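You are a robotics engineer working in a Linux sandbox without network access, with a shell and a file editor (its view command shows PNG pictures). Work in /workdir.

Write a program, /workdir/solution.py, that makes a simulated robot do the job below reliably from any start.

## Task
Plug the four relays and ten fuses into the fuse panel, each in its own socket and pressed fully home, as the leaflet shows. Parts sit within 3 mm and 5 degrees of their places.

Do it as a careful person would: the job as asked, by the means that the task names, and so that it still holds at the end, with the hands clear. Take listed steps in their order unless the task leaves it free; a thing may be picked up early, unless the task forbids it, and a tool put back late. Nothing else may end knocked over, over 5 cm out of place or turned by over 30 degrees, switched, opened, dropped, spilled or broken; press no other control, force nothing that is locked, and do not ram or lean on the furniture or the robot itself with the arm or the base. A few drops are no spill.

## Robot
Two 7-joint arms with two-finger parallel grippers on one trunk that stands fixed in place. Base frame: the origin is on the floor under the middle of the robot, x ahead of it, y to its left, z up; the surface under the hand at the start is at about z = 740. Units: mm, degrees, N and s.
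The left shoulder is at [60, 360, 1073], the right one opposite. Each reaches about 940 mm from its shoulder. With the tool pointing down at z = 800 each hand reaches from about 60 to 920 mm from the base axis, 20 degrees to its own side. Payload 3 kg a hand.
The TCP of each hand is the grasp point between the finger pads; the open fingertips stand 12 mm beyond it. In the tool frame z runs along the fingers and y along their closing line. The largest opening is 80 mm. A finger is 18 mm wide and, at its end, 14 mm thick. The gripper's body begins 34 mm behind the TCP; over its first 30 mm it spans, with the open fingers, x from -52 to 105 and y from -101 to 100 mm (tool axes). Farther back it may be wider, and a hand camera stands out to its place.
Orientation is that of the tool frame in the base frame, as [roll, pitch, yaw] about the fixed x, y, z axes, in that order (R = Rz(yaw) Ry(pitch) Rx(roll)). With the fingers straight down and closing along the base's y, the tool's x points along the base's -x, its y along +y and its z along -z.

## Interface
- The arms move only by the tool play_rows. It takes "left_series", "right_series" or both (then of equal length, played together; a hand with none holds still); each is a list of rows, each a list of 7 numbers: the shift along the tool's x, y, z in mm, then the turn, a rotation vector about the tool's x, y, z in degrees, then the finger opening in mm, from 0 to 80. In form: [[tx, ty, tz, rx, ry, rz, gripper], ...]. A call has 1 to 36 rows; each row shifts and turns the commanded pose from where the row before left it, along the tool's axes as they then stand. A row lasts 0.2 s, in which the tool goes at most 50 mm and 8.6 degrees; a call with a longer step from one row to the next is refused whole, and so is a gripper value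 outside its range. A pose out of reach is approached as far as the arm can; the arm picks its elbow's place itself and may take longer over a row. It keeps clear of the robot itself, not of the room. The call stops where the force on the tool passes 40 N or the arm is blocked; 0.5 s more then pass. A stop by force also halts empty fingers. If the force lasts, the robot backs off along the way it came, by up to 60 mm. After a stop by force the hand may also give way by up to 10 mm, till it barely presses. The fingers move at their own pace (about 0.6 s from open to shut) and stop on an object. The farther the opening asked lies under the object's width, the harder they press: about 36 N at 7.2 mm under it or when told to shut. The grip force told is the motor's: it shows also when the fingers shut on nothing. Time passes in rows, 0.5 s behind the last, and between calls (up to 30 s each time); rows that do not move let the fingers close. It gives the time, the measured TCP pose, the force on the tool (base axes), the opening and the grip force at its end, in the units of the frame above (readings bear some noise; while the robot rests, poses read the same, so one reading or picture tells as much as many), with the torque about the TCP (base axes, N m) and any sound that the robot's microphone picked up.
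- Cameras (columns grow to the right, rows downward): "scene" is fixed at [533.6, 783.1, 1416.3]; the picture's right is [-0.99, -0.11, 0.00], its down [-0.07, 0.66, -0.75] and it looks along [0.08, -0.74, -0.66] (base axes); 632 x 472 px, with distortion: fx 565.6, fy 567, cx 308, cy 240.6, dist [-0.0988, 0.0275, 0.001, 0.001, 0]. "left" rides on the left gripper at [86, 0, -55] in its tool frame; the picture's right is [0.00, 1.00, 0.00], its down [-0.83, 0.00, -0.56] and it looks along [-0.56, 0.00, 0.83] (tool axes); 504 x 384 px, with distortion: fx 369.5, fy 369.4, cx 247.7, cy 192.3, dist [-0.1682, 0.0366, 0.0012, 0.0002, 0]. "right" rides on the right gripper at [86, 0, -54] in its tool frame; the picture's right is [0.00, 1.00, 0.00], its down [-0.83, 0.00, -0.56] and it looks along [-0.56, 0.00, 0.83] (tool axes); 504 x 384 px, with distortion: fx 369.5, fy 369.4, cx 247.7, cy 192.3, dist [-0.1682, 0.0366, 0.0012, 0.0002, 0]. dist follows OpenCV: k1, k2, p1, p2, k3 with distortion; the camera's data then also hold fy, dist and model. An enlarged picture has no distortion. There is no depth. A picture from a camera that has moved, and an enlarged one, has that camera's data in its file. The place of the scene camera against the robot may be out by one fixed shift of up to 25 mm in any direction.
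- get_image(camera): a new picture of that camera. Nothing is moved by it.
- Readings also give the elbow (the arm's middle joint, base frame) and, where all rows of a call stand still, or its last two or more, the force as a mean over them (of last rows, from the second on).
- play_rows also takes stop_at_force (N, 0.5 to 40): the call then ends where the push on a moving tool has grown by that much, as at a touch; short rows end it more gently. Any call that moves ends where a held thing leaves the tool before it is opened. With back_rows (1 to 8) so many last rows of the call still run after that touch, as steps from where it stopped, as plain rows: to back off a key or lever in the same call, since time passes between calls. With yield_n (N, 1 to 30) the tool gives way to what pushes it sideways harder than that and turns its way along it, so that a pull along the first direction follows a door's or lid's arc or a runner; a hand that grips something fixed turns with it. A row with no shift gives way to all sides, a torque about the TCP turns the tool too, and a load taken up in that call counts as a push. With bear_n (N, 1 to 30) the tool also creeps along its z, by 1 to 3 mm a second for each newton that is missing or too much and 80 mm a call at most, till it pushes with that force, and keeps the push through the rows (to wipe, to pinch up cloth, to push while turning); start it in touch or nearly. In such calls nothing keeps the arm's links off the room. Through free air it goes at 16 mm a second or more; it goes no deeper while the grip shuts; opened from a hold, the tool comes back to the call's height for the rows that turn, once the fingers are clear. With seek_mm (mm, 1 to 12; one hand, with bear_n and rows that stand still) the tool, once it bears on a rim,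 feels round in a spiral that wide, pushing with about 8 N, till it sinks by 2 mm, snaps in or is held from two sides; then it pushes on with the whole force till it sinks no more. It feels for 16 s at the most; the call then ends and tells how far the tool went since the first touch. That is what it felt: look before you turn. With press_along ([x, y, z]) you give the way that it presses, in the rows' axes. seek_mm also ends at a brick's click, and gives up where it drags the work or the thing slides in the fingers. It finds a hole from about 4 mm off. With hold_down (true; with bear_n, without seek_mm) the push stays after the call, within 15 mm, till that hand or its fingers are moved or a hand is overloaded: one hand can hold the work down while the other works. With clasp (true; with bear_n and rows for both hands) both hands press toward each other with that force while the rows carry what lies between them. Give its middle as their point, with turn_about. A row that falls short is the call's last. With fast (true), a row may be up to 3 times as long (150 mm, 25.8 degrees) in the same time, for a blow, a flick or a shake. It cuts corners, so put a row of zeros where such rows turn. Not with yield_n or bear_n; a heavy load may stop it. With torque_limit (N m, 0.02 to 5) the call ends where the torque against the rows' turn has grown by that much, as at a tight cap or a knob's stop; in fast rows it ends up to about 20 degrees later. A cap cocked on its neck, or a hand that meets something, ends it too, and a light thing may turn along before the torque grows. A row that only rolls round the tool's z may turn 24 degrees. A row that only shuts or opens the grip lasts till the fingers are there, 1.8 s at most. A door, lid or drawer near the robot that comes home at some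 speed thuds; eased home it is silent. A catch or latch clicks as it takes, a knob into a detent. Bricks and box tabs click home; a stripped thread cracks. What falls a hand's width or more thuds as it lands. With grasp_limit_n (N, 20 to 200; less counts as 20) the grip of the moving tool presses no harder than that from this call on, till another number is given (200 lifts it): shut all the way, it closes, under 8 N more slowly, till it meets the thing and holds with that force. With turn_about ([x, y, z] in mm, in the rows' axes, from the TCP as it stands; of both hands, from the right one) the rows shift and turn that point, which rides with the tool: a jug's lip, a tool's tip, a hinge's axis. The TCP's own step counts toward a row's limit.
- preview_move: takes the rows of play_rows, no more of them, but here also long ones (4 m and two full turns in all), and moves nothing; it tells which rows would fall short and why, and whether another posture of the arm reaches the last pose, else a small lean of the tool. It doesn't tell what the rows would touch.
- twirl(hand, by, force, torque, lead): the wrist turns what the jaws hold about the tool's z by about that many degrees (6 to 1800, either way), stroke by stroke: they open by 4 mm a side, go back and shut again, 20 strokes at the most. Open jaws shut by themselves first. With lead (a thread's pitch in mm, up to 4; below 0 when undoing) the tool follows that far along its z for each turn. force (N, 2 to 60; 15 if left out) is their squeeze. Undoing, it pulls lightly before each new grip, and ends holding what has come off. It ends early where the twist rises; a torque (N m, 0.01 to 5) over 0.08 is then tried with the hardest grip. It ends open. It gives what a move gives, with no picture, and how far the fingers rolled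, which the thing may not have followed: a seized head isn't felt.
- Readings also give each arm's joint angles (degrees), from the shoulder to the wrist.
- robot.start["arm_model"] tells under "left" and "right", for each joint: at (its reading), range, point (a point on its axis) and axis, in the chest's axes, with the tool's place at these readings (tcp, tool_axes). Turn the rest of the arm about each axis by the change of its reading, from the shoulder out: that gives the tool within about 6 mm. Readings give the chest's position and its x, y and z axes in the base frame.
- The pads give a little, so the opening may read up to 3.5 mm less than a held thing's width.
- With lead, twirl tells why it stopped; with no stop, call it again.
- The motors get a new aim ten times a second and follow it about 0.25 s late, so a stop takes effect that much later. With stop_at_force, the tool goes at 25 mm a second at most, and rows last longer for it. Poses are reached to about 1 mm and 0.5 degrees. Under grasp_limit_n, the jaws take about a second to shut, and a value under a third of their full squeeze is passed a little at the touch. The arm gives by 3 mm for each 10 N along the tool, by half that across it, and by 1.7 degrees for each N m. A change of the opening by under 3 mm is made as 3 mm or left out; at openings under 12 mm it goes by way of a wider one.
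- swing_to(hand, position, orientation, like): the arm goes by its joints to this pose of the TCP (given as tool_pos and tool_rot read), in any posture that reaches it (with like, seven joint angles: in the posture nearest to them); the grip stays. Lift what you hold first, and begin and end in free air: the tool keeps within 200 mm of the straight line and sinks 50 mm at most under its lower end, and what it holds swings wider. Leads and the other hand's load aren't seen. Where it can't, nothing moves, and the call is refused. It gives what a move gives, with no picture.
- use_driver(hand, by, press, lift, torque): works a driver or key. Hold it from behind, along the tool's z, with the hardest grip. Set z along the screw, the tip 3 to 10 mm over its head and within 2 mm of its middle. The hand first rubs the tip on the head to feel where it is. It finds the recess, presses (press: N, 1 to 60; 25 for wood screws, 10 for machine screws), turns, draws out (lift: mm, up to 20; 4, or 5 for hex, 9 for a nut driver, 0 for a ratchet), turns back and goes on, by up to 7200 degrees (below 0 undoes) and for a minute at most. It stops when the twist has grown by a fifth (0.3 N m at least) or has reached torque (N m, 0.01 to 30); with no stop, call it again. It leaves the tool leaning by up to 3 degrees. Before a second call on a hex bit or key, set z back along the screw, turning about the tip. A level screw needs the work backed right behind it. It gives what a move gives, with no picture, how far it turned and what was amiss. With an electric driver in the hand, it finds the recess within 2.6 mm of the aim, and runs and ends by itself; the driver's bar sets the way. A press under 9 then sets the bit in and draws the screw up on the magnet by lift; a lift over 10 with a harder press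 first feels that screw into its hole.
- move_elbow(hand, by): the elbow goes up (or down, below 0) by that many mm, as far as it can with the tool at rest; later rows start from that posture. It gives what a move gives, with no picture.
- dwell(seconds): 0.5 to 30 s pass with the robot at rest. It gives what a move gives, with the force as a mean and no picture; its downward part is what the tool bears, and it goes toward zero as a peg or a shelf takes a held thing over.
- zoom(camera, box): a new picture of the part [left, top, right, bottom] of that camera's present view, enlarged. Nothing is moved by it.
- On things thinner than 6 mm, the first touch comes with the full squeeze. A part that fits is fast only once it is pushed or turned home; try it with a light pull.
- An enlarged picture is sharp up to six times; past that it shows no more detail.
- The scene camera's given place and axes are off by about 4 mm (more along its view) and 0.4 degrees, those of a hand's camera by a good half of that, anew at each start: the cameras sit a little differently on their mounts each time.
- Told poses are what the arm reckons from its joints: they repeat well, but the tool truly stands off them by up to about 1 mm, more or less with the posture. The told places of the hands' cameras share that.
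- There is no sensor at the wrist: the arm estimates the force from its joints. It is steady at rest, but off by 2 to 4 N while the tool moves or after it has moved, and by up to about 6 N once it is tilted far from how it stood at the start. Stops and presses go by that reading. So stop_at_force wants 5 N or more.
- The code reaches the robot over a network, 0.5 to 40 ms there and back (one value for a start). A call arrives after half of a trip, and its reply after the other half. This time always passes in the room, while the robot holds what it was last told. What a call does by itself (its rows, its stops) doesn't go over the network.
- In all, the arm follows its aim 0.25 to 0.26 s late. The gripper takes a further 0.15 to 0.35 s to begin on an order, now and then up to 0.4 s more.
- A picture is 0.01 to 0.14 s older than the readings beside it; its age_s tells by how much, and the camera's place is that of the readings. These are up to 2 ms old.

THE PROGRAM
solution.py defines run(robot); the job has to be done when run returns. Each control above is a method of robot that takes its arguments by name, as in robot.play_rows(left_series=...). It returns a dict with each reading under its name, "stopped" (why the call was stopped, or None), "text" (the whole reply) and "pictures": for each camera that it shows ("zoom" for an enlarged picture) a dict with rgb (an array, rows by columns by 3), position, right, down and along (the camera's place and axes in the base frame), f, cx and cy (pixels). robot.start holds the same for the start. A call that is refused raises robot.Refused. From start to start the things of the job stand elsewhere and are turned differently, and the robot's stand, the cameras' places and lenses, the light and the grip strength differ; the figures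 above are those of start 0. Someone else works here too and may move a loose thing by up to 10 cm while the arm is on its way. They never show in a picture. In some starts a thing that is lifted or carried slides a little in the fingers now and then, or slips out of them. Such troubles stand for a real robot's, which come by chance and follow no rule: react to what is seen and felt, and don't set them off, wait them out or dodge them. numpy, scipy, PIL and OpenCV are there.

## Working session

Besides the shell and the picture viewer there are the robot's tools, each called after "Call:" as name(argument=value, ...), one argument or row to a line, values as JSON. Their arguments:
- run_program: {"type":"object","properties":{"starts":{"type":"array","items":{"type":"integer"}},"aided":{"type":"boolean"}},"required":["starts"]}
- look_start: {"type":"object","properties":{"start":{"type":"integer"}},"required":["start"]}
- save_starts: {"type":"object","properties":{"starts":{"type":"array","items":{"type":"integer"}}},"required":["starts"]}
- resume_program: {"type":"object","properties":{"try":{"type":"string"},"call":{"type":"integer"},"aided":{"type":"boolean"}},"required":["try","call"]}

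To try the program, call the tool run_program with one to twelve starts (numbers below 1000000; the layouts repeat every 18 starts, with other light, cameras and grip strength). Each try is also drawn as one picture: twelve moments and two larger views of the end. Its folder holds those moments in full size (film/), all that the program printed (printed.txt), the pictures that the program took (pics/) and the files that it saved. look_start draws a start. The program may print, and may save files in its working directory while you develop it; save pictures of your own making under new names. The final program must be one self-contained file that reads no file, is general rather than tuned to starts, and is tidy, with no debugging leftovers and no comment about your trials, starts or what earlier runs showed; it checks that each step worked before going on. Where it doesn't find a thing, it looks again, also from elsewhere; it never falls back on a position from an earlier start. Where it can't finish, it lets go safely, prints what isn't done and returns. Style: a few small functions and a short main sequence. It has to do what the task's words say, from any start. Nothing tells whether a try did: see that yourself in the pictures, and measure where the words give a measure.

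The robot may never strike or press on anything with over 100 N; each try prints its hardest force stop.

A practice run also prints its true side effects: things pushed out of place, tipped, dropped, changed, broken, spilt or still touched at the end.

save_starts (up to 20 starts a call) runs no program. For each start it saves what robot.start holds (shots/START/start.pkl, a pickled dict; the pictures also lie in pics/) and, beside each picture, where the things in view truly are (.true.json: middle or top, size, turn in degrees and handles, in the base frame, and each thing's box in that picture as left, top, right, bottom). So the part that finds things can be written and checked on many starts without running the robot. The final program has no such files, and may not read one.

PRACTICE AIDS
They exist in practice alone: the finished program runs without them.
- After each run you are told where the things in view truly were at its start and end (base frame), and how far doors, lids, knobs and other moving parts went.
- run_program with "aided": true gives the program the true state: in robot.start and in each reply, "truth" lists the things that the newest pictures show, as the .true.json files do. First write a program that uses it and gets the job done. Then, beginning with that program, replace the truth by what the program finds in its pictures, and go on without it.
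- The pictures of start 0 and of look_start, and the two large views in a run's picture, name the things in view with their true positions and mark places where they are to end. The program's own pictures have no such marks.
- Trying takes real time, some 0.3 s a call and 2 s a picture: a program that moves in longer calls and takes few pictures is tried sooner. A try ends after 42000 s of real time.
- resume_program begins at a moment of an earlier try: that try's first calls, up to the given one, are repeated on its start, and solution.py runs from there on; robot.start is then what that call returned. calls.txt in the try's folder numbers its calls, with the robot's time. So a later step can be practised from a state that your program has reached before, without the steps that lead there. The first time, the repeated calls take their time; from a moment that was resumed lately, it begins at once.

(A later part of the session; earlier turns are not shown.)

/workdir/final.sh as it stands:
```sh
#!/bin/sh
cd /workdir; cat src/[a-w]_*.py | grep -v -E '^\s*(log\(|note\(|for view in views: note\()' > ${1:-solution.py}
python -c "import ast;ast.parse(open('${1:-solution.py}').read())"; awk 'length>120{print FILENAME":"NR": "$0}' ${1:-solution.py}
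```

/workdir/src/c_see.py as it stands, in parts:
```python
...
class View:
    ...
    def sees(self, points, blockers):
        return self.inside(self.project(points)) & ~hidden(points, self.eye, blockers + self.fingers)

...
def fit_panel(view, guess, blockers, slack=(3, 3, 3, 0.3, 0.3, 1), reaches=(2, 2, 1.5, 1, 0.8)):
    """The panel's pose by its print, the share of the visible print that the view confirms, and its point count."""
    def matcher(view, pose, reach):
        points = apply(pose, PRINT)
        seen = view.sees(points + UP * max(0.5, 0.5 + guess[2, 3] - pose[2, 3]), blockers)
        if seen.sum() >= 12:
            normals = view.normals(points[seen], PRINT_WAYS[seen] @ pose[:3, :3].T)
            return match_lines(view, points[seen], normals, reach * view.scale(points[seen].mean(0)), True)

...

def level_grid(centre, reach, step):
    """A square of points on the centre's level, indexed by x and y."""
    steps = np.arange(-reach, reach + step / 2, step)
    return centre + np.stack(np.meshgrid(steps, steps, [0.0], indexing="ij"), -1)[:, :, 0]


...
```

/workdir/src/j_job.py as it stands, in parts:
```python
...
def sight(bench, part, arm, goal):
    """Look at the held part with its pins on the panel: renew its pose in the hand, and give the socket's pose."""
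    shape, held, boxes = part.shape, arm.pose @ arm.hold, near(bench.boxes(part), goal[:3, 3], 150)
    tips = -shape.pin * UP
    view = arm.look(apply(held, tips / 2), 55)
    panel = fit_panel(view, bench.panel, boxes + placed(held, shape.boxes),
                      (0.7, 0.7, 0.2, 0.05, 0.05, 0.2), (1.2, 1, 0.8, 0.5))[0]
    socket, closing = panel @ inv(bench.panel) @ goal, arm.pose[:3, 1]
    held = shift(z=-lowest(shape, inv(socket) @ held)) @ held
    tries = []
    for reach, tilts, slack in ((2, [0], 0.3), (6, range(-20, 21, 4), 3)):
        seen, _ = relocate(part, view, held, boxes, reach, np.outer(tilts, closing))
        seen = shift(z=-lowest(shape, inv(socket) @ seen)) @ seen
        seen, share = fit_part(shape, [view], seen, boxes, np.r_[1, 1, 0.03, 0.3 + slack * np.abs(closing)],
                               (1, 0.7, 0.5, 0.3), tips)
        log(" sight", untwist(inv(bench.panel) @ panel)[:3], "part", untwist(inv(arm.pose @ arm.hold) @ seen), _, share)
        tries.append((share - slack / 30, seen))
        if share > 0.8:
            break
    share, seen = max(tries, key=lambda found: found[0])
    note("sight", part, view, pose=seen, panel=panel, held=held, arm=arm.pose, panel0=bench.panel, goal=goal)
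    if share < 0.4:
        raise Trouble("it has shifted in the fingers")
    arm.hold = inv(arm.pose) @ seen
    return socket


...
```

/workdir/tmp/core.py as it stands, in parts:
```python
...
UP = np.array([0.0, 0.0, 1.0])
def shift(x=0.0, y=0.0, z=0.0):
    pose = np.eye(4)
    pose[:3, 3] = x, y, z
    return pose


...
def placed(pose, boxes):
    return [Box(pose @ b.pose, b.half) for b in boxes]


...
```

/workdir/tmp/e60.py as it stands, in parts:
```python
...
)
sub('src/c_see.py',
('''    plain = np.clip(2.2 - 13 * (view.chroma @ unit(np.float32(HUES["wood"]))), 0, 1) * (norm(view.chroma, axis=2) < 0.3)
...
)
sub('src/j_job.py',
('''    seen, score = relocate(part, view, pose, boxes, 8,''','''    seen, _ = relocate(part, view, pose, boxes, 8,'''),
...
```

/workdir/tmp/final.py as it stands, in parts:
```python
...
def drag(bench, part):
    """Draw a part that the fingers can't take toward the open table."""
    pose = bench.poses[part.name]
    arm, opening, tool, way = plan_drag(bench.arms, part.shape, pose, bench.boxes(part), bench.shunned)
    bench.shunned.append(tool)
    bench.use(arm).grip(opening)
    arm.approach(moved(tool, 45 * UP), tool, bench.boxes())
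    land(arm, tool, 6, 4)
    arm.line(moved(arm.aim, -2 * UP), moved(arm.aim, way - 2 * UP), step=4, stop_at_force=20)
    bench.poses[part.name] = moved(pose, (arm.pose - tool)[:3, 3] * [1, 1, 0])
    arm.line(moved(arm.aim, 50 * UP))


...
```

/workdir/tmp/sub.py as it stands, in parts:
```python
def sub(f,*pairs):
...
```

```bash
cd /workdir; export OMP_NUM_THREADS=1 OPENBLAS_NUM_THREADS=1; python - <<'E'
import sys; sys.path.insert(0,'tmp')
from sub import sub
sub('src/c_see.py',('        seen = view.sees(points + UP * max(0.5, 0.5 + guess[2, 3] - pose[2, 3]), blockers)\n',
'        seen = view.sees(points + (0.5 + max(guess[2, 3] - pose[2, 3], 0)) * UP, blockers)\n'),
('def level_grid(','''def refit_panel(view, panel, blockers):
    """The panel's pose by a close view. The slots' rims can pass for print, so a poor fit gives way to one beside it."""
    fits = [fit_panel(view, panel @ shift(*by), blockers, (0.7, 0.7, 0.2, 0.05, 0.05, 0.2), (1.2, 1, 0.8, 0.5))
            for by in ((0, 0), (0, -1.5), (0, 1.5), (-1.5, 0), (1.5, 0))]
    return next((pose for pose, share, _ in fits if share > 0.85), fits[0][0])


def level_grid('''))
sub('src/j_job.py',(('    panel = fit_panel(view, bench.panel','    socket, closing'),'    panel = refit_panel(view, bench.panel, boxes + placed(held, shape.boxes))\n'))
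E
python - <<'E'
L=[l.split() for l in open('/workdir/runs/031_start3010/calls.txt')]
t=[float(l[1]) for l in L]
print(' '.join(f'{L[i][0]}{L[i][3][0]}:{t[i]-t[i-1]:.1f}' for i in range(740,908)))
E
awk '$1>=1254 && $1<=1390' runs/032_start3010/log.txt | grep -v note | cut -c1-190 | head -40; grep -h -E "^[0-9]+ drag " runs/0[23][0-9]*/log.txt | wc -l; grep -h -A3 -E "^[0-9]+ drag " runs/0[23][0-9]*/log.txt | grep -E "drag" | cut -c1-150 | paste - - | awk '{print}' | sed 's/  */ /g' | cut -c1-250
```

```text
1283 drag purple blade fuse left 80 [587.41  49.01 765.11  23.49 178.46  -0.  ] [-77.27  20.71   0.  ] False [-0.11 -0.11 -1.81]
1287  dragged [-77.21  20.69  -5.61] [-0.3 -0.6  2.4] None
1297 inspect ['purple blade fuse'] -> purple blade fuse [530.8  116.29 753.03] [-0.  0.  1.] -0.58 0.0 0.0 -0.02 [ 8.44  1.19 12.82] 0.0
1319 inspect ['purple blade fuse'] -> purple blade fuse [593.35  95.32 742.51] [ 0.  1. -0.] 1.35 0.87 0.98 -0.09 [-0.27 -0.08  2.3 ] 0.0
1319 pick purple blade fuse right lean 0.0 w 19.2 7.58 [589.02  99.17 752.91]
1331   moved [0.45 0.29 0.02] -0.07 1.52 0.83
1335     stop: stopped in row 4 (right hand): the force on the tool changed by as much as was asked; the  [-0.6 -0.1  1.1]
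1335  touch True True [-0.07  0.34 -0.13] -0.0
1336  shut 18.4 [-4.92  3.01  9.94]
1344     stop: stopped in row 5 (right hand): the force on the tool changed by as much as was asked; the  [-0.6 -0.2  1.6]
1344  put True [0.57 0.35 0.06] 18.4
1351 inspect ['purple blade fuse'] -> purple blade fuse [495.69  50.66 743.66] [-0.  1. -0.] 1.64 0.91 1.0 -0.09 [0.48 0.8  3.45] 0.0
1351 pick purple blade fuse right lean 0.0 w 18.9 4.5 [494.19  50.67 752.91]
1363   moved [-0.08 -0.45  0.02] 0.12 1.71 0.94
1367     stop: stopped in row 4 (right hand): the force on the tool changed by as much as was asked; the  [0.4 0.6 0.3]
1367  touch True True [-0.02  0.49 -0.12] 0.0
1369  shut 18.0 [-5.05 -0.   10.14]
1378     stop: stopped in row 5 (right hand): the force on the tool changed by as much as was asked; the  [-0.8 -0.8  1.8]
1378  put True [-0.32  0.3  -0.05] 18.0
1380 pick purple blade fuse right lean 80.0 w 18.9 4.5 [625.13  -6.03 801.83]
1388   moved [ 0.68 -0.22  0.02] -0.49 1.55 0.9
50
1088 drag red blade fuse right [ 655.8 10.14 825.78 -142.8 109.58 0. ] [-53.13 -14.24 0. ] True [-0.5 0.16 -1.08]	1092 dragged [-52.9 -13.94 -3.58] [ 0.1 0.3 -1.5] None
784 drag yellow relay right [ 769.96 -210.26 788.15 -46.59 173.87 0. ] [ 0. 55. 0.] True [0.54 0.36 0.25]	788 dragged [ 0.54 54.26 0.05] [ 0.2 -2.6 4.6] None
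825 drag yellow relay right [ 770.23 -156.06 788.15 0. 180. 0. ] [14.24 53.13 0. ] True [0.57 0.36 0.45]	829 dragged [14.77 53.26 0.25] [-0.4 -3.5 5.2] None
866 drag yellow relay right [ 784.78 -104.23 788.15 0. 180. 0. ] [-27.5 -47.63 0. ] True [0.92 0.33 0.25]	869 dragged [-26.88 -46.37 0.25] [0. 3.7 2.6] None
908 drag yellow relay right [ 758.62 -150.92 788.15 -155.88 90. 0. ] [ -0. -55. 0.] True [0.38 0.12 0.35]	911 dragged [ 0.38 -55.08 0.05] [0.9 1.1 2.4] None
945 drag yellow relay right [ 759.13 -204.46 788.15 -155.88 90. 0. ] [ 0. 55. 0.] True [0.47 0.26 0.35]	949 dragged [ 0.97 53.96 0.15] [-0.2 -3. 5.1] None
984 drag yellow relay right [ 759.76 -150.48 788.15 -155.88 90. 0. ] [ -0. -55. 0.] True [0.14 0.48 0.35]	988 dragged [ 0.54 -54.42 0.05] [0.7 3. 2.8] None
1021 drag yellow relay right [ 760.22 -205.39 788.15 -155.88 90. 0. ] [ 0. 55. 0.] True [-0.02 0.19 0.35]	1025 dragged [ 0.58 54.59 0.25] [ 1.5 -2.7 4. ] None
1061 drag yellow relay right [ 760.51 -150.77 788.15 -155.88 90. 0. ] [ -0. -55. 0.] True [0.99 0.47 0.25]	1065 dragged [ 0.29 -54.53 0.15] [-0.4 2.3 3.6] None
1099 drag yellow relay right [ 761.62 -205.49 788.15 -155.88 90. 0. ] [ 0. 55. 0.] True [ 0.28 -0.01 0.55]	1103 dragged [ 1.08 54.79 0.15] [-0.1 -3.6 2.4] None
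1235 drag blue blade fuse right [ 601.31 48.08 825.99 -116.4 116.4 20.53] [ 0. 55. 0.] True [-0.51 0.72 -0.69]	1239 dragged [-0.21 55.22 -2.69] [0.3 0.7 0.6] None
936 drag yellow blade fuse right [688.21 -90.55 770.51 -23.49 178.46 0. ] [ 14.24 -53.13 0. ] True [0.49 0.35 0.19]	939 dragged [ 14.69 -52.05 0.39] [-0.8 2.4 5.5] None
968 drag yellow blade fuse right [ 708.63 -140.65 770.51 -23.49 178.46 0. ] [ -0. -55. 0.] True [0.27 0.25 0.39]	972 dragged [ 0.67 -54.65 0.39] [-0.5 3.3 3.3] None
847 drag green maxi fuse right [764.1 -45.84 766.4 0. 180. 0. ] [ -0. -55. 0.] True [0.5 0.34 0.4 ]	850 dragged [ -0.1 -53.96 0.5 ] [0.6 1.1 3.3] None
1349 drag blue blade fuse left [595.69 -39.62 775.69 0. 180. 0. ] [-55. 0. 0.] True [ 0.31 -0.78 -0.19]	1353 dragged [-55.19 0.62 -2.29] [0.5 0. 0.2] None
1417 drag blue blade fuse right [582.94 -37.85 770.56 -46.59 173.87 0. ] [-55. 0. 0.] True [0.56 0.65 0.44]	1420 dragged [-54.34 0.45 0.34] [2.1 1.1 2. ] None
1889 drag blue blade fuse right [ 861.28 -101.1 759.9 173.26 -22.81 30.55] [-47.63 -27.5 0. ] True [0.72 0.5 0.4 ]	1893 dragged [-47.58 -27.3 0.6 ] [1.3 0. 4.1] None
826 drag orange maxi fuse left 0 [767.62 57.32 769.95 0. 180. 0. ] [ 0. 40. 0.] False [-0.12 0.18 -3.25]	829 dragged [ 0.38 38.88 -3.35] [1.2 0.7 4. ] None
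1214 drag green blade fuse right 0 [834.19 -31.31 759.05 -61.68 148.9 10.88] [-56.57 -56.57 0. ] False [1.01 0.31 0.35]	1219 dragged [-54.59 -55.19 0.35] [3.8 2. 7.2] None
1290 drag green blade fuse right 0 [ 762.68 -84.61 757.04 -127.28 127.28 0. ] [ -0. -80. 0.] True [1.02 0.51 0.46]	1295 dragged [ 0.32 -79.39 0.46] [2.4 2.2 3.4] None
302 drag black relay left 0 [908.9 288.18 777.95 116.4 116.4 20.53] [-80. 0. 0.] True [ 0.5 -0.48 5.85]	306 dragged [-79.5 0.12 5.65] [0.6 0.3 4.2] None
1290 drag blue blade fuse right 0 [768.73 -44.09 765.11 -0. 175.64 -6.51] [ 20.71 -77.27 0. ] True [0.87 0.19 0.39]	1295 dragged [ 20.07 -77.11 -2.21] [ 0.6 -1.5 0.7] None
1372 drag blue blade fuse right 0 [778.95 -65.22 757.68 0. 180. 0. ] [ 20.71 -77.27 0. ] False [0.35 0.62 0.42]	1376 dragged [ 21.65 -75.58 0.32] [-1.6 3. 8.8] None
1407 drag blue blade fuse right 0 [ 792.94 -133.29 757.68 -109.58 142.8 0. ] [-20.71 -77.27 0. ] True [0.76 0.09 0.72]	1412 dragged [-20.14 -76.61 0.42] [0.7 0.8 4.3] None
802 drag green maxi fuse right 0 [763.83 -51.91 766.77 0. 180. 0. ] [ -0. -40. 0.] True [ 0.67 -0.09 0.13]	804 dragged [ 0.27 -39.09 0.33] [-0.2 3.7 4.4] None
919 drag green maxi fuse left 80 [830.35 28.51 780.47 -0. 164.62 -20.53] [ 0. 40. 0.] False [ 0.05 -0.01 -2.07]	922 dragged [ 1.25 37.99 -2.37] [ 1. -3.8 2.7] None
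957 drag green maxi fuse left 80 [845.56 159.88 770.82 21.94 166.65 2.31] [ 0. 80. 0.] False [ 0.24 -0.08 -2.22]	959 dragged [ 0.24 27.12 -5.62] [-0.7 0.9 1.7] stopped in row 10 (left hand): the force on the tool passed its limit at 40 N (the reading
994 drag green maxi fuse left 80 [849.84 168.24 769.47 21.94 166.65 2.31] [20.71 77.27 0. ] False [ 0.36 -0.14 -1.77]	998 dragged [20.66 76.96 -4.87] [-0.4 -2.4 4.2] None
1034 drag green maxi fuse left 0 [855.8 196.16 761.49 -0. 168. -0. ] [-20.71 77.27 0. ] True [ 0.7 -0.16 0.81]	1039 dragged [-20.3 76.04 0.61] [ 0.2 -0.2 2.7] None
1335 drag green blade fuse right 80 [828.09 -75.85 761.34 179.01 -0. 18.82] [ -0. -80. 0.] True [ 0.91 1.15 -0.24]	1340 dragged [ 0.41 -80.15 -2.24] [1.4 1.5 1.8] None
1567 drag blue blade fuse right 0 [863.2 -99.45 758.7 -0. 160. -0. ] [-40. -69.28 0. ] True [0.3 0.55 1.3 ]	1572 dragged [-39.8 -68.15 1.3 ] [-0.2 2.7 5.4] None
1120 drag blue blade fuse right 0 [762.12 -39.44 763.36 0. 180. 0. ] [ 20.71 -77.27 0. ] True [0.18 0.24 0.44]	1125 dragged [ 20.78 -77.86 -1.66] [0.3 0.4 0.7] None
342 drag black relay left 0 [909.34 287.31 778.13 116.4 116.4 20.53] [-80. 0. 0.] True [0.46 0.39 6.17]	347 dragged [-79.24 0.39 5.97] [-0.4 0.3 2.5] None
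800 drag green maxi fuse right 80 [ 835.08 -357.59 761.53 -127.28 127.28 0. ] [-69.28 -40. 0. ] False [ 1.52 0.29 -0.63]	804 dragged [-66.78 -39.21 -1.33] [0.7 3.6 8. ] None
1239 drag blue blade fuse right 0 [768.97 -43.39 764.8 -0. 175.64 -6.51] [ -0. -80. 0.] False [ 1.03 0.39 -0. ]	1244 dragged [ 0.23 -80.21 -5.5 ] [-0.2 1.2 4.2] None
807 drag green maxi fuse right 0 [764.22 -51.95 766.76 0. 180. 0. ] [ -0. -80. 0.] True [0.88 0.35 1.04]	812 dragged [ 0.78 -79.25 0.94] [-3.1 0.7 1.7] None
822 drag green maxi fuse left 80 [830.57 29.22 780.46 -0. 164.62 -20.53] [ 0. 40. 0.] False [ 0.53 0.08 -2.26]	825 dragged [-0.37 40.68 -6.46] [ 0.1 -1.9 1.2] None
889 drag green maxi fuse left 80 [819.1 142.98 771.54 -23.36 177.44 9.3 ] [ 0. 80. 0.] False [ 0.7 -0.68 -1.54]	894 dragged [ 0.1 80.02 -6.14] [-0.5 -1.1 0.5] None
982 drag green maxi fuse left 80 [ 826.05 182.13 764.8 -174.69 -23. -7.33] [ 0. 80. 0.] True [ 0.75 0.07 -0.3 ]	987 dragged [-0.15 79.87 -3.2 ] [-0.6 -2.4 0.8] None
1072 drag green maxi fuse left 0 [833.06 164.1 761.21 153.13 88.41 8.03] [ 0. 80. 0.] True [ 0.94 -0.5 2.09]	1077 dragged [-0.06 80.2 -0.01] [ 0.8 -0.4 1.2] None
1141 drag green maxi fuse left 0 [847.27 185.84 762.89 136.54 104.77 14.35] [-69.28 40. 0. ] True [0.33 0.06 0.81]	1146 dragged [-68.87 40.06 -1.49] [-0.2 1.1 0.6] None
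1499 drag green blade fuse right 80 [828.02 -74.85 762.58 179.01 -0. 18.82] [ -0. -80. 0.] False [ 0.78 0.45 -1.08]	1504 dragged [ 0.78 -72.15 -1.88] [-0.7 0.1 1.1] stopped in row 22 (right hand): the force on the tool passed its limit at 40 N (the r
1579 drag green blade fuse right 0 [ 825.61 -97.96 760.43 -161.3 66.81 -16.95] [-77.27 -20.71 0. ] True [0.99 0.46 2.97]	1584 dragged [-77.41 -20.44 0.67] [ 1.2 0.9 -0.3] None
1657 drag green blade fuse right 0 [ 833.3 -94.57 762.05 -120.95 120.95 -12.71] [-10.35 -38.64 0. ] True [0.2 0.37 0.65]	1660 dragged [ -9.7 -38.83 -1.25] [ 1.4 1.4 -2.3] None
1805 drag blue blade fuse right 0 [863.49 -98.13 758.81 -0. 160. -0. ] [-28.28 -28.28 0. ] True [0.71 0.63 1.79]	1807 dragged [-27.39 -27.17 1.89] [2.1 1.1 1.8] None
892 drag orange maxi fuse left 0 [767.02 56.79 771.97 0. 180. 0. ] [ 0. 40. 0.] False [-0.12 0.01 -3.37]	895 dragged [-0.22 40.61 -4.77] [ 0.7 -1.5 2.1] None
1282 drag green blade fuse right 0 [834.5 -30.13 759.47 -61.68 148.9 10.88] [-40. -69.28 0. ] True [0.6 0.13 0.53]	1287 dragged [-39.2 -68.97 0.33] [-1. 0.5 3.4] None
839 drag green maxi fuse right 80 [ 834.52 -359.08 760.66 -127.28 127.28 0. ] [-69.28 -40. 0. ] True [ 0.68 -0.02 -0.56]	844 dragged [-68.52 -39.12 -0.86] [3.2 2.1 5.5] None
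1179 drag blue blade fuse right 0 [761.93 -39.18 763.19 0. 180. 0. ] [ -0. -80. 0.] True [ 0.27 -0.32 1.01]	1184 dragged [ 0.27 -80.72 -1.79] [-0.1 0.4 -1.3] None
1283 drag purple blade fuse left 80 [587.41 49.01 765.11 23.49 178.46 -0. ] [-77.27 20.71 0. ] False [-0.11 -0.11 -1.81]	1287 dragged [-77.21 20.69 -5.61] [-0.3 -0.6 2.4] NoneTraceback (most recent call last):
  File "<stdin>", line 3, in <module>
  File "<stdin>", line 3, in <genexpr>
IndexError: list index out of range
```

```bash
cd /workdir; export OMP_NUM_THREADS=1 OPENBLAS_NUM_THREADS=1; python - <<'E'
L=[l.split() for l in open('/workdir/runs/031_start3010/calls.txt')]
t=[float(l[1]) for l in L]; print(len(L))
print(' '.join(f'{L[i][0]}{L[i][3][0]}:{t[i]-t[i-1]:.1f}' for i in range(742,len(L))))
import sys; sys.path.insert(0,'tmp')
from sub import sub
sub('src/j_job.py',('step=4, stop_at_force=20)','step=2.5, stop_at_force=15)'))
E
./final.sh tmp/final.py; diff tmp/final_v1.py tmp/final.py
```

```text
906
743p:1.9 744p:0.7 745p:0.7 746p:0.8 747p:0.7 748p:0.7 749p:0.8 750p:0.7 751p:0.7 752p:0.8 753p:0.7 754p:0.7 755p:0.8 756p:0.7 757p:1.3 758p:1.2 759p:1.1 760p:1.1 761p:1.7 762p:2.5 763p:0.7 764p:0.8 765p:0.7 766p:0.7 767p:0.8 768p:0.7 769p:0.7 770p:0.8 771p:0.7 772p:0.7 773p:0.7 774p:0.8 775p:0.7 776p:0.7 777p:0.8 778p:3.7 779p:15.0 780s:3.1 781s:1.0 782p:2.2 783p:1.8 784p:4.9 785p:1.6 786s:2.9 787z:0.1 788s:2.8 789z:0.0 790s:7.8 791p:1.2 792z:0.0 793p:3.1 794p:1.1 795p:1.1 796p:1.4 797s:1.7 798s:2.4 799p:1.7 800p:1.8 801p:1.4 802p:1.1 803s:2.4 804s:3.8 805p:1.2 806z:0.0 807p:3.0 808p:1.7 809p:1.1 810p:1.3 811s:1.4 812s:2.3 813s:2.3 814s:0.9 815p:1.6 816p:1.8 817z:0.0 818p:1.8 819p:0.7 820p:0.7 821p:0.7 822p:0.8 823p:0.7 824p:0.7 825p:0.8 826p:0.7 827p:0.7 828p:0.8 829p:0.7 830p:0.7 831p:0.8 832p:1.3 833p:1.1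 834p:1.2 835s:20.2 836p:1.5 837s:2.8 838p:2.1 839p:1.8 840p:4.7 841p:1.0 842s:2.3 843s:3.5 844z:0.0 845s:2.5 846z:0.0 847s:5.4 848z:0.0 849s:4.2 850z:0.1 851s:6.7 852z:0.0 853s:2.8 854z:0.0 855s:9.0 856s:2.5 857p:1.3 858z:0.1 859p:3.1 860p:1.3 861p:0.7 862p:1.2 863p:1.3 864s:1.2 865s:2.5 866p:1.7 867p:2.1 868p:1.4 869p:1.1 870s:4.1 871s:2.5 872s:2.2 873p:1.2 874z:0.0 875p:3.2 876p:1.3 877p:0.7 878p:1.2 879p:1.3 880s:1.3 881s:2.2 882s:2.1 883s:1.0 884p:1.5 885p:1.9 886z:0.1 887p:1.6 888p:0.8 889p:0.7 890p:0.7 891p:0.7 892p:0.8 893p:0.7 894p:0.7 895p:0.8 896p:0.7 897p:0.7 898p:0.8 899p:0.7 900p:1.3 901p:1.3 902p:1.2 903s:4.0 904z:0.0 905s:3.5 906s:0.8
tmp/final.py:491:     """The panel's pose by a close view. The slots' rims can pass for print, so a poor fit gives way to one beside it."""
480c480
<         seen = view.sees(points + 0.5 * UP, blockers)
---
>         seen = view.sees(points + (0.5 + max(guess[2, 3] - pose[2, 3], 0)) * UP, blockers)
489a490,496
> def refit_panel(view, panel, blockers):
>     """The panel's pose by a close view. The slots' rims can pass for print, so a poor fit gives way to one beside it."""
>     fits = [fit_panel(view, panel @ shift(*by), blockers, (0.7, 0.7, 0.2, 0.05, 0.05, 0.2), (1.2, 1, 0.8, 0.5))
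>             for by in ((0, 0), (0, -1.5), (0, 1.5), (-1.5, 0), (1.5, 0))]
>     return next((pose for pose, share, _ in fits if share > 0.85), fits[0][0])
> 
> 
1467,1468c1474
<     panel = fit_panel(view, bench.panel, boxes + placed(held, shape.boxes),
<                       (0.7, 0.7, 0.2, 0.05, 0.05, 0.2), (1.2, 1, 0.8, 0.5))[0]
---
>     panel = refit_panel(view, bench.panel, boxes + placed(held, shape.boxes))
1573c1579
<     arm.line(moved(arm.aim, -2 * UP), moved(arm.aim, way - 2 * UP), step=4, stop_at_force=20)
---
>     arm.line(moved(arm.aim, -2 * UP), moved(arm.aim, way - 2 * UP), step=2.5, stop_at_force=15)
```

```bash
cd /workdir; python - <<'E'
import sys; sys.path.insert(0,'tmp')
from sub import sub
sub('src/c_see.py',("The panel's pose by a close view. The slots' rims can pass for print, so a poor fit gives way to one beside it.","The panel's pose by a close view. The slots' rims can pass for print, so guesses to each side are tried too."))
E
./final.sh tmp/final_v2.py; ./build.sh full
```

```text
(no output)
```

Call:
run_program(
  starts=[3009,3015,3016,3017,3018,3019,3020,3021,3022,3023],
)

```text
start 3009: the program ran to its end; ended at 1336 s after 821 calls; force stops 0; side effects: none; picture: runs/033_start3009/film.png
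truly, at the start (base frame, mm): black relay middle [771.0, -80.0, 759.0], turned 0.0 degrees; green relay middle [548.0, 291.0, 754.0], turned -1.0 degrees; grey relay middle [613.0, 157.0, 758.0], turned 66.0 degrees; yellow relay middle [843.0, 212.0, 754.0], turned -10.0 degrees; blue maxi fuse middle [684.0, -141.0, 750.0], turned -101.0 degrees; orange maxi fuse middle [712.0, -453.0, 744.0], turned -84.0 degrees; green maxi fuse middle [881.0, -364.0, 744.0], turned -100.0 degrees; red maxi fuse middle [510.0, -61.0, 744.0], turned 1.0 degrees; yellow blade fuse middle [609.0, -76.0, 749.0], turned 163.0 degrees; red blade fuse middle [799.0, -326.0, 743.0], turned -165.0 degrees; green blade fuse middle [521.0, -135.0, 743.0], turned 85.0 degrees; brown blade fuse middle [493.0, -180.0, 743.0], turned -84.0 degrees; blue blade fuse middle [538.0, 5.0, 743.0], turned 176.0 degrees; purple blade fuse middle [515.0, -283.0, 743.0], turned 110.0 degrees; relay holder middle [685.0, 255.0, 749.0], turned -90.0 degrees; leaflet middle [933.0, -50.0, 873.0], turned -84.0 degrees
truly, at the end (base frame, mm): black relay middle [719.0, 78.0, 797.0], turned -90.0 degrees; green relay middle [719.0, 26.0, 797.0], turned -90.0 degrees; grey relay middle [719.0, -26.0, 797.0], turned -90.0 degrees; yellow relay middle [719.0, -78.0, 797.0], turned -90.0 degrees; blue maxi fuse middle [661.0, 92.0, 796.0], turned -90.0 degrees; orange maxi fuse middle [661.0, 66.0, 795.0], turned -90.0 degrees; green maxi fuse middle [661.0, 40.0, 796.0], turned -90.0 degrees; red maxi fuse middle [661.0, 14.0, 796.0], turned -90.0 degrees; yellow blade fuse middle [661.0, -18.0, 793.0], turned -90.0 degrees; red blade fuse middle [661.0, -35.0, 793.0], turned -90.0 degrees; green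 blade fuse middle [661.0, -51.0, 793.0], turned -90.0 degrees; brown blade fuse middle [661.0, -68.0, 793.0], turned -90.0 degrees; blue blade fuse middle [661.0, -84.0, 793.0], turned -90.0 degrees; purple blade fuse middle [661.0, -101.0, 794.0], turned -90.0 degrees
All relays and fuses are home.

start 3015: the program ran to its end; ended at 1962 s after 1113 calls; force stops 0; side effects: none; picture: runs/033_start3015/film.png
truly, at the start (base frame, mm): black relay middle [573.0, 477.0, 754.0], turned -5.0 degrees; green relay middle [705.0, 231.0, 754.0], turned -37.0 degrees; grey relay middle [428.0, 223.0, 754.0], turned 56.0 degrees; yellow relay middle [701.0, 406.0, 754.0], turned 24.0 degrees; blue maxi fuse middle [512.0, -322.0, 744.0], turned -14.0 degrees; orange maxi fuse middle [697.0, -218.0, 744.0], turned 48.0 degrees; green maxi fuse middle [417.0, -132.0, 744.0], turned 94.0 degrees; red maxi fuse middle [671.0, 155.0, 749.0], turned 0.0 degrees; yellow blade fuse middle [416.0, -43.0, 743.0], turned -13.0 degrees; red blade fuse middle [571.0, -37.0, 749.0], turned -49.0 degrees; green blade fuse middle [452.0, 110.0, 743.0], turned 48.0 degrees; brown blade fuse middle [409.0, 113.0, 743.0], turned 94.0 degrees; blue blade fuse middle [544.0, -68.0, 743.0], turned -96.0 degrees; purple blade fuse middle [635.0, -74.0, 743.0], turned 109.0 degrees; relay holder middle [585.0, 355.0, 749.0], turned -90.0 degrees; fuse holder middle [585.0, -175.0, 749.0], turned -90.0 degrees
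truly, at the end (base frame, mm): black relay middle [619.0, 178.0, 797.0], turned -90.0 degrees; green relay middle [619.0, 126.0, 797.0], turned -90.0 degrees; grey relay middle [619.0, 74.0, 797.0], turned -90.0 degrees; yellow relay middle [619.0, 22.0, 798.0], turned -90.0 degrees; blue maxi fuse middle [561.0, 192.0, 795.0], turned -90.0 degrees; orange maxi fuse middle [561.0, 166.0, 796.0], turned -90.0 degrees; green maxi fuse middle [561.0, 140.0, 795.0], turned -90.0 degrees; red maxi fuse middle [561.0, 114.0, 795.0], turned -90.0 degrees; yellow blade fuse middle [561.0, 82.0, 794.0], turned -90.0 degrees; red blade fuse middle [561.0, 65.0, 793.0], turned -90.0 degrees; green blade fuse middle [561.0, 49.0, 793.0], turned -90.0 degrees; brown blade fuse middle [561.0, 32.0, 794.0], turned -90.0 degrees; blue blade fuse middle [561.0, 16.0, 794.0], turned -90.0 degrees; purple blade fuse middle [561.0, -1.0, 794.0], turned 90.0 degrees; relay holder middle [585.0, 355.0, 749.0], turned -90.0 degrees
black relay: it is not well between the fingers; trying again
grey relay: it is not well between the fingers; trying again
grey relay: it is not well between the fingers; trying again
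grey relay: it is not well between the fingers; trying again
grey relay: it is not well between the fingers; trying again
grey relay: its pins do not meet the panel; trying again
grey relay: its pins do not meet the panel; trying again
All relays and fuses are home.

start 3016: the program ran to its end; ended at 1458 s after 922 calls; force stops 0; side effects: none; picture: runs/033_start3016/film.png
truly, at the start (base frame, mm): black relay middle [602.0, 49.0, 760.0], turned 179.0 degrees; green relay middle [819.0, 100.0, 754.0], turned 95.0 degrees; grey relay middle [803.0, 167.0, 754.0], turned 18.0 degrees; yellow relay middle [741.0, 363.0, 754.0], turned 45.0 degrees; blue maxi fuse middle [841.0, -252.0, 744.0], turned -134.0 degrees; orange maxi fuse middle [703.0, -475.0, 744.0], turned 176.0 degrees; red maxi fuse middle [477.0, -201.0, 744.0], turned -69.0 degrees; yellow blade fuse middle [490.0, -126.0, 743.0], turned -15.0 degrees; red blade fuse middle [571.0, -343.0, 743.0], turned 42.0 degrees; green blade fuse middle [510.0, -70.0, 743.0], turned 112.0 degrees; brown blade fuse middle [548.0, -142.0, 743.0], turned 103.0 degrees; blue blade fuse middle [595.0, -39.0, 752.0], turned 76.0 degrees; purple blade fuse middle [818.0, -392.0, 743.0], turned -119.0 degrees; relay holder middle [685.0, 255.0, 749.0], turned -90.0 degrees; fuse holder middle [685.0, -275.0, 749.0], turned -90.0 degrees
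truly, at the end (base frame, mm): black relay middle [719.0, 78.0, 798.0], turned -89.0 degrees; green relay middle [719.0, 26.0, 798.0], turned -89.0 degrees; grey relay middle [719.0, -26.0, 798.0], turned -90.0 degrees; yellow relay middle [719.0, -78.0, 797.0], turned -90.0 degrees; blue maxi fuse middle [661.0, 92.0, 795.0], turned -90.0 degrees; orange maxi fuse middle [661.0, 66.0, 796.0], turned -90.0 degrees; green maxi fuse middle [661.0, 40.0, 795.0], turned -90.0 degrees; red maxi fuse middle [661.0, 14.0, 795.0], turned -90.0 degrees; yellow blade fuse middle [661.0, -18.0, 794.0], turned -90.0 degrees; red blade fuse middle [661.0, -35.0, 794.0], turned -90.0 degrees; green blade fuse middle [661.0, -51.0, 793.0], turned -90.0 degrees; brown blade fuse middle [661.0, -68.0, 793.0], turned -90.0 degrees; blue blade fuse middle [661.0, -84.0, 793.0], turned 90.0 degrees; purple blade fuse middle [661.0, -101.0, 794.0], turned -90.0 degrees
All relays and fuses are home.

start 3017: the program ran to its end; ended at 1837 s after 967 calls; force stops 1, the hardest at 40 N; side effects: none; picture: runs/033_start3017/film.png
truly, at the start (base frame, mm): black relay middle [612.0, 105.0, 754.0], turned 8.0 degrees; green relay middle [588.0, 8.0, 754.0], turned -42.0 degrees; grey relay middle [867.0, 418.0, 754.0], turned -164.0 degrees; yellow relay middle [827.0, 239.0, 754.0], turned 65.0 degrees; blue maxi fuse middle [878.0, -214.0, 744.0], turned -152.0 degrees; orange maxi fuse middle [780.0, -117.0, 744.0], turned -163.0 degrees; green maxi fuse middle [823.0, 73.0, 749.0], turned 0.0 degrees; red maxi fuse middle [543.0, -75.0, 744.0], turned -122.0 degrees; yellow blade fuse middle [600.0, -247.0, 743.0], turned -57.0 degrees; red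 blade fuse middle [770.0, -368.0, 743.0], turned 133.0 degrees; brown blade fuse middle [819.0, -337.0, 743.0], turned 82.0 degrees; blue blade fuse middle [862.0, -95.0, 743.0], turned -45.0 degrees; purple blade fuse middle [813.0, -191.0, 743.0], turned 133.0 degrees; relay holder middle [735.0, 305.0, 749.0], turned -90.0 degrees; fuse holder middle [735.0, -225.0, 749.0], turned -90.0 degrees
truly, at the end (base frame, mm): black relay middle [769.0, 128.0, 797.0], turned -90.0 degrees; green relay middle [769.0, 76.0, 797.0], turned -90.0 degrees; grey relay middle [769.0, 24.0, 798.0], turned -90.0 degrees; yellow relay middle [769.0, -28.0, 797.0], turned -90.0 degrees; blue maxi fuse middle [711.0, 142.0, 796.0], turned -90.0 degrees; orange maxi fuse middle [711.0, 116.0, 796.0], turned -90.0 degrees; green maxi fuse middle [711.0, 90.0, 795.0], turned 90.0 degrees; red maxi fuse middle [711.0, 64.0, 796.0], turned -90.0 degrees; yellow blade fuse middle [711.0, 32.0, 793.0], turned -90.0 degrees; red blade fuse middle [711.0, 15.0, 793.0], turned -90.0 degrees; green blade fuse middle [711.0, -1.0, 793.0], turned -90.0 degrees; brown blade fuse middle [711.0, -18.0, 793.0], turned -90.0 degrees; blue blade fuse middle [711.0, -34.0, 793.0], turned -90.0 degrees; purple blade fuse middle [711.0, -51.0, 793.0], turned -90.0 degrees
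green relay: it is not where it was; trying again
All relays and fuses are home.

start 3018: the program ran to its end; ended at 1550 s after 909 calls; force stops 0; side effects: none; picture: runs/033_start3018/film.png
truly, at the start (base frame, mm): black relay middle [488.0, 289.0, 754.0], turned -84.0 degrees; green relay middle [496.0, 34.0, 758.0], turned 180.0 degrees; grey relay middle [695.0, 233.0, 754.0], turned -25.0 degrees; yellow relay middle [493.0, 398.0, 754.0], turned -128.0 degrees; blue maxi fuse middle [344.0, -94.0, 744.0], turned -70.0 degrees; orange maxi fuse middle [707.0, -94.0, 744.0], turned -84.0 degrees; green maxi fuse middle [468.0, -141.0, 744.0], turned -23.0 degrees; red maxi fuse middle [735.0, -225.0, 744.0], turned 114.0 degrees; yellow blade fuse middle [459.0, -227.0, 743.0], turned 118.0 degrees; red blade fuse middle [688.0, -374.0, 743.0], turned 176.0 degrees; green blade fuse middle [765.0, -292.0, 743.0], turned 17.0 degrees; brown blade fuse middle [511.0, -74.0, 749.0], turned -179.0 degrees; blue blade fuse middle [443.0, 28.0, 743.0], turned 137.0 degrees; purple blade fuse middle [694.0, 96.0, 743.0], turned 173.0 degrees; relay holder middle [585.0, 305.0, 749.0], turned -90.0 degrees; fuse holder middle [585.0, -225.0, 749.0], turned -90.0 degrees
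truly, at the end (base frame, mm): black relay middle [619.0, 128.0, 797.0], turned -90.0 degrees; green relay middle [619.0, 75.0, 798.0], turned -90.0 degrees; grey relay middle [619.0, 24.0, 797.0], turned -90.0 degrees; yellow relay middle [619.0, -28.0, 797.0], turned -90.0 degrees; blue maxi fuse middle [561.0, 142.0, 795.0], turned -90.0 degrees; orange maxi fuse middle [561.0, 116.0, 796.0], turned -90.0 degrees; green maxi fuse middle [561.0, 90.0, 795.0], turned -90.0 degrees; red maxi fuse middle [561.0, 64.0, 795.0], turned -90.0 degrees; yellow blade fuse middle [561.0, 32.0, 793.0], turned -90.0 degrees; red blade fuse middle [561.0, 16.0, 793.0], turned -90.0 degrees; green blade fuse middle [561.0, -1.0, 793.0], turned -90.0 degrees; brown blade fuse middle [561.0, -18.0, 793.0], turned -90.0 degrees; blue blade fuse middle [561.0, -34.0, 793.0], turned -90.0 degrees; purple blade fuse middle [561.0, -50.0, 794.0], turned -90.0 degrees; relay holder middle [585.0, 305.0, 749.0], turned -90.0 degrees; fuse holder middle [585.0, -225.0, 749.0], turned -90.0 degrees
grey relay: it is not well between the fingers; trying again
grey relay: its pins do not meet the panel; trying again
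yellow relay: stopped (left hand): the held thing left the tool; the commanded pose is now the measured one; trying again
All relays and fuses are home.

start 3019: the program ran to its end; ended at 1334 s after 840 calls; force stops 0; side effects: none; picture: runs/033_start3019/film.png
truly, at the start (base frame, mm): black relay middle [558.0, 131.0, 754.0], turned 115.0 degrees; green relay middle [920.0, 212.0, 754.0], turned 93.0 degrees; grey relay middle [528.0, 22.0, 754.0], turned -107.0 degrees; yellow relay middle [846.0, 143.0, 754.0], turned 140.0 degrees; blue maxi fuse middle [612.0, -214.0, 744.0], turned -37.0 degrees; orange maxi fuse middle [789.0, -459.0, 744.0], turned -14.0 degrees; green maxi fuse middle [617.0, -418.0, 744.0], turned 23.0 degrees; red maxi fuse middle [839.0, -277.0, 744.0], turned -90.0 degrees; yellow blade fuse middle [607.0, -58.0, 743.0], turned 179.0 degrees; red blade fuse middle [611.0, -131.0, 743.0], turned 14.0 degrees; brown blade fuse middle [583.0, -4.0, 743.0], turned 117.0 degrees; blue blade fuse middle [850.0, -363.0, 743.0], turned -154.0 degrees; purple blade fuse middle [529.0, -245.0, 743.0], turned -12.0 degrees; relay holder middle [735.0, 205.0, 749.0], turned -90.0 degrees; fuse holder middle [735.0, -325.0, 749.0], turned -90.0 degrees
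truly, at the end (base frame, mm): black relay middle [769.0, 28.0, 798.0], turned -90.0 degrees; green relay middle [769.0, -24.0, 797.0], turned -90.0 degrees; grey relay middle [769.0, -76.0, 797.0], turned -90.0 degrees; yellow relay middle [769.0, -128.0, 797.0], turned -90.0 degrees; blue maxi fuse middle [711.0, 42.0, 796.0], turned -90.0 degrees; orange maxi fuse middle [711.0, 16.0, 795.0], turned -90.0 degrees; green maxi fuse middle [711.0, -10.0, 795.0], turned -90.0 degrees; red maxi fuse middle [711.0, -36.0, 795.0], turned -90.0 degrees; yellow blade fuse middle [711.0, -68.0, 793.0], turned -90.0 degrees; red blade fuse middle [711.0, -85.0, 793.0], turned -90.0 degrees; green blade fuse middle [711.0, -101.0, 794.0], turned -90.0 degrees; brown blade fuse middle [711.0, -118.0, 793.0], turned -90.0 degrees; blue blade fuse middle [711.0, -134.0, 793.0], turned -90.0 degrees; purple blade fuse middle [711.0, -151.0, 793.0], turned -90.0 degrees
All relays and fuses are home.

start 3020: the program ran to its end; ended at 1436 s after 855 calls; force stops 0; side effects: none; picture: runs/033_start3020/film.png
truly, at the start (base frame, mm): green relay middle [538.0, 454.0, 754.0], turned -101.0 degrees; grey relay middle [790.0, 329.0, 754.0], turned 101.0 degrees; yellow relay middle [755.0, 568.0, 754.0], turned 104.0 degrees; blue maxi fuse middle [779.0, 83.0, 748.0], turned 0.0 degrees; orange maxi fuse middle [767.0, 44.0, 750.0], turned 0.0 degrees; green maxi fuse middle [757.0, -5.0, 746.0], turned -76.0 degrees; red maxi fuse middle [809.0, 242.0, 744.0], turned 171.0 degrees; yellow blade fuse middle [682.0, -292.0, 743.0], turned -53.0 degrees; red blade fuse middle [516.0, -75.0, 743.0], turned -50.0 degrees; green blade fuse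 middle [829.0, -30.0, 743.0], turned -54.0 degrees; brown blade fuse middle [732.0, -244.0, 743.0], turned 95.0 degrees; blue blade fuse middle [560.0, -165.0, 743.0], turned -92.0 degrees; purple blade fuse middle [667.0, 16.0, 749.0], turned -92.0 degrees; relay holder middle [685.0, 405.0, 749.0], turned -90.0 degrees; fuse holder middle [685.0, -125.0, 749.0], turned -90.0 degrees
truly, at the end (base frame, mm): black relay middle [719.0, 228.0, 797.0], turned -90.0 degrees; green relay middle [719.0, 176.0, 797.0], turned -90.0 degrees; grey relay middle [719.0, 124.0, 798.0], turned -90.0 degrees; yellow relay middle [719.0, 72.0, 797.0], turned -90.0 degrees; blue maxi fuse middle [661.0, 242.0, 795.0], turned 90.0 degrees; orange maxi fuse middle [661.0, 216.0, 795.0], turned -90.0 degrees; green maxi fuse middle [661.0, 190.0, 796.0], turned -90.0 degrees; red maxi fuse middle [661.0, 164.0, 795.0], turned -90.0 degrees; yellow blade fuse middle [661.0, 132.0, 793.0], turned -90.0 degrees; red blade fuse middle [661.0, 115.0, 793.0], turned -90.0 degrees; green blade fuse middle [661.0, 99.0, 793.0], turned -90.0 degrees; brown blade fuse middle [661.0, 82.0, 793.0], turned -90.0 degrees; blue blade fuse middle [661.0, 66.0, 793.0], turned -90.0 degrees; purple blade fuse middle [661.0, 49.0, 793.0], turned -90.0 degrees; relay holder middle [685.0, 405.0, 749.0], turned -90.0 degrees
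All relays and fuses are home.

start 3021: the program ran to its end; ended at 1535 s after 950 calls; force stops 0; side effects: none; picture: runs/033_start3021/film.png
truly, at the start (base frame, mm): black relay middle [531.0, 356.0, 754.0], turned -16.0 degrees; green relay middle [544.0, 122.0, 754.0], turned 120.0 degrees; grey relay middle [583.0, 196.0, 754.0], turned -75.0 degrees; yellow relay middle [843.0, 323.0, 754.0], turned -105.0 degrees; blue maxi fuse middle [530.0, -191.0, 744.0], turned 1.0 degrees; orange maxi fuse middle [528.0, 27.0, 744.0], turned 75.0 degrees; green maxi fuse middle [564.0, -297.0, 744.0], turned -12.0 degrees; red maxi fuse middle [860.0, -264.0, 744.0], turned 44.0 degrees; yellow blade fuse middle [797.0, -231.0, 743.0], turned 79.0 degrees; red blade fuse middle [610.0, 86.0, 749.0], turned 178.0 degrees; green blade fuse middle [794.0, -99.0, 743.0], turned -96.0 degrees; brown blade fuse middle [638.0, -389.0, 743.0], turned 169.0 degrees; blue blade fuse middle [494.0, -31.0, 743.0], turned 151.0 degrees; purple blade fuse middle [560.0, -77.0, 743.0], turned 76.0 degrees; fuse holder middle [685.0, -275.0, 749.0], turned -90.0 degrees; relay holder middle [685.0, 255.0, 749.0], turned -90.0 degrees
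truly, at the end (base frame, mm): black relay middle [719.0, 78.0, 797.0], turned -90.0 degrees; green relay middle [719.0, 26.0, 798.0], turned -90.0 degrees; grey relay middle [719.0, -26.0, 798.0], turned -90.0 degrees; yellow relay middle [719.0, -78.0, 797.0], turned -90.0 degrees; blue maxi fuse middle [661.0, 92.0, 795.0], turned -90.0 degrees; orange maxi fuse middle [661.0, 66.0, 795.0], turned -90.0 degrees; green maxi fuse middle [661.0, 40.0, 795.0], turned -90.0 degrees; red maxi fuse middle [661.0, 14.0, 796.0], turned -90.0 degrees; yellow blade fuse middle [661.0, -18.0, 793.0], turned -90.0 degrees; red blade fuse middle [661.0, -35.0, 793.0], turned -90.0 degrees; green blade fuse middle [661.0, -51.0, 793.0], turned -90.0 degrees; brown blade fuse middle [661.0, -68.0, 793.0], turned -90.0 degrees; blue blade fuse middle [661.0, -84.0, 793.0], turned -90.0 degrees; purple blade fuse middle [661.0, -101.0, 793.0], turned -90.0 degrees
green relay: stopped (right hand): the held thing left the tool; the commanded pose is now the measured one; trying again
purple blade fuse: it is not where it was; trying again
All relays and fuses are home.

start 3022: the program ran to its end; ended at 1746 s after 942 calls; force stops 0; side effects: none; picture: runs/033_start3022/film.png
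truly, at the start (base frame, mm): black relay middle [448.0, 57.0, 754.0], turned 150.0 degrees; green relay middle [466.0, 122.0, 754.0], turned 154.0 degrees; grey relay middle [710.0, 84.0, 754.0], turned -10.0 degrees; yellow relay middle [601.0, 389.0, 754.0], turned 41.0 degrees; orange maxi fuse middle [694.0, -194.0, 744.0], turned -94.0 degrees; green maxi fuse middle [729.0, -125.0, 744.0], turned 178.0 degrees; red maxi fuse middle [529.0, -135.0, 750.0], turned -76.0 degrees; yellow blade fuse middle [651.0, -141.0, 749.0], turned -80.0 degrees; red blade fuse middle [805.0, -281.0, 743.0], turned -11.0 degrees; green blade fuse middle [557.0, -423.0, 743.0], turned -85.0 degrees; brown blade fuse middle [399.0, -111.0, 743.0], turned 138.0 degrees; blue blade fuse middle [724.0, -358.0, 743.0], turned 163.0 degrees; purple blade fuse middle [617.0, -180.0, 743.0], turned 134.0 degrees; fuse holder middle [585.0, -275.0, 749.0], turned -90.0 degrees; relay holder middle [585.0, 255.0, 749.0], turned -90.0 degrees
truly, at the end (base frame, mm): black relay middle [619.0, 78.0, 798.0], turned -90.0 degrees; green relay middle [619.0, 26.0, 797.0], turned -90.0 degrees; grey relay middle [619.0, -26.0, 797.0], turned -90.0 degrees; yellow relay middle [619.0, -78.0, 797.0], turned -90.0 degrees; blue maxi fuse middle [561.0, 92.0, 795.0], turned 90.0 degrees; orange maxi fuse middle [561.0, 66.0, 795.0], turned -90.0 degrees; green maxi fuse middle [561.0, 40.0, 795.0], turned -90.0 degrees; red maxi fuse middle [561.0, 14.0, 795.0], turned -90.0 degrees; yellow blade fuse middle [561.0, -18.0, 793.0], turned -90.0 degrees; red blade fuse middle [561.0, -35.0, 793.0], turned -90.0 degrees; green blade fuse middle [561.0, -51.0, 793.0], turned -90.0 degrees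; brown blade fuse middle [561.0, -68.0, 793.0], turned -90.0 degrees; blue blade fuse middle [561.0, -84.0, 794.0], turned -90.0 degrees; purple blade fuse middle [561.0, -101.0, 794.0], turned -90.0 degrees; fuse holder middle [549.0, -305.0, 749.0], turned -82.0 degrees; relay holder middle [585.0, 255.0, 749.0], turned -90.0 degrees
green relay: it is not well between the fingers; trying again
green relay: stopped (left hand): the held thing left the tool; the commanded pose is now the measured one; trying again
green relay: it is not where it was; trying again
purple blade fuse: the fingers met something; trying again
purple blade fuse: the fingers met something; trying again
purple blade fuse: the fingers met something; trying again
All relays and fuses are home.

start 3023: the program ran to its end; ended at 1494 s after 877 calls; force stops 1, the hardest at 40 N; side effects: none; picture: runs/033_start3023/film.png
truly, at the start (base frame, mm): black relay middle [836.0, 336.0, 754.0], turned -68.0 degrees; green relay middle [589.0, 319.0, 754.0], turned 46.0 degrees; grey relay middle [476.0, 266.0, 754.0], turned 105.0 degrees; yellow relay middle [553.0, 116.0, 754.0], turned -91.0 degrees; blue maxi fuse middle [547.0, 6.0, 744.0], turned 120.0 degrees; orange maxi fuse middle [846.0, -119.0, 744.0], turned 56.0 degrees; green maxi fuse middle [780.0, -255.0, 744.0], turned -2.0 degrees; red maxi fuse middle [820.0, -49.0, 744.0], turned -79.0 degrees; yellow blade fuse middle [574.0, -165.0, 743.0], turned 123.0 degrees; red blade fuse middle [775.0, -141.0, 743.0], turned -168.0 degrees; green blade fuse middle [791.0, -96.0, 743.0], turned -71.0 degrees; brown blade fuse middle [817.0, 246.0, 743.0], turned 139.0 degrees; blue blade fuse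 middle [725.0, -326.0, 743.0], turned 43.0 degrees; purple blade fuse middle [653.0, 13.0, 749.0], turned -103.0 degrees; relay holder middle [685.0, 405.0, 749.0], turned -90.0 degrees; fuse holder middle [685.0, -125.0, 749.0], turned -90.0 degrees
truly, at the end (base frame, mm): black relay middle [719.0, 228.0, 798.0], turned -90.0 degrees; green relay middle [719.0, 176.0, 797.0], turned -90.0 degrees; grey relay middle [719.0, 124.0, 798.0], turned -90.0 degrees; yellow relay middle [719.0, 72.0, 797.0], turned -90.0 degrees; blue maxi fuse middle [661.0, 242.0, 795.0], turned 90.0 degrees; orange maxi fuse middle [661.0, 216.0, 796.0], turned -90.0 degrees; green maxi fuse middle [661.0, 190.0, 795.0], turned -90.0 degrees; red maxi fuse middle [661.0, 164.0, 796.0], turned -90.0 degrees; yellow blade fuse middle [661.0, 132.0, 793.0], turned -90.0 degrees; red blade fuse middle [661.0, 115.0, 793.0], turned -90.0 degrees; green blade fuse middle [661.0, 99.0, 793.0], turned -90.0 degrees; brown blade fuse middle [661.0, 82.0, 793.0], turned -90.0 degrees; blue blade fuse middle [661.0, 66.0, 794.0], turned -90.0 degrees; purple blade fuse middle [661.0, 49.0, 793.0], turned -90.0 degrees; relay holder middle [685.0, 405.0, 749.0], turned -90.0 degrees
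yellow relay: it is not where it was; trying again
All relays and fuses are home.
```

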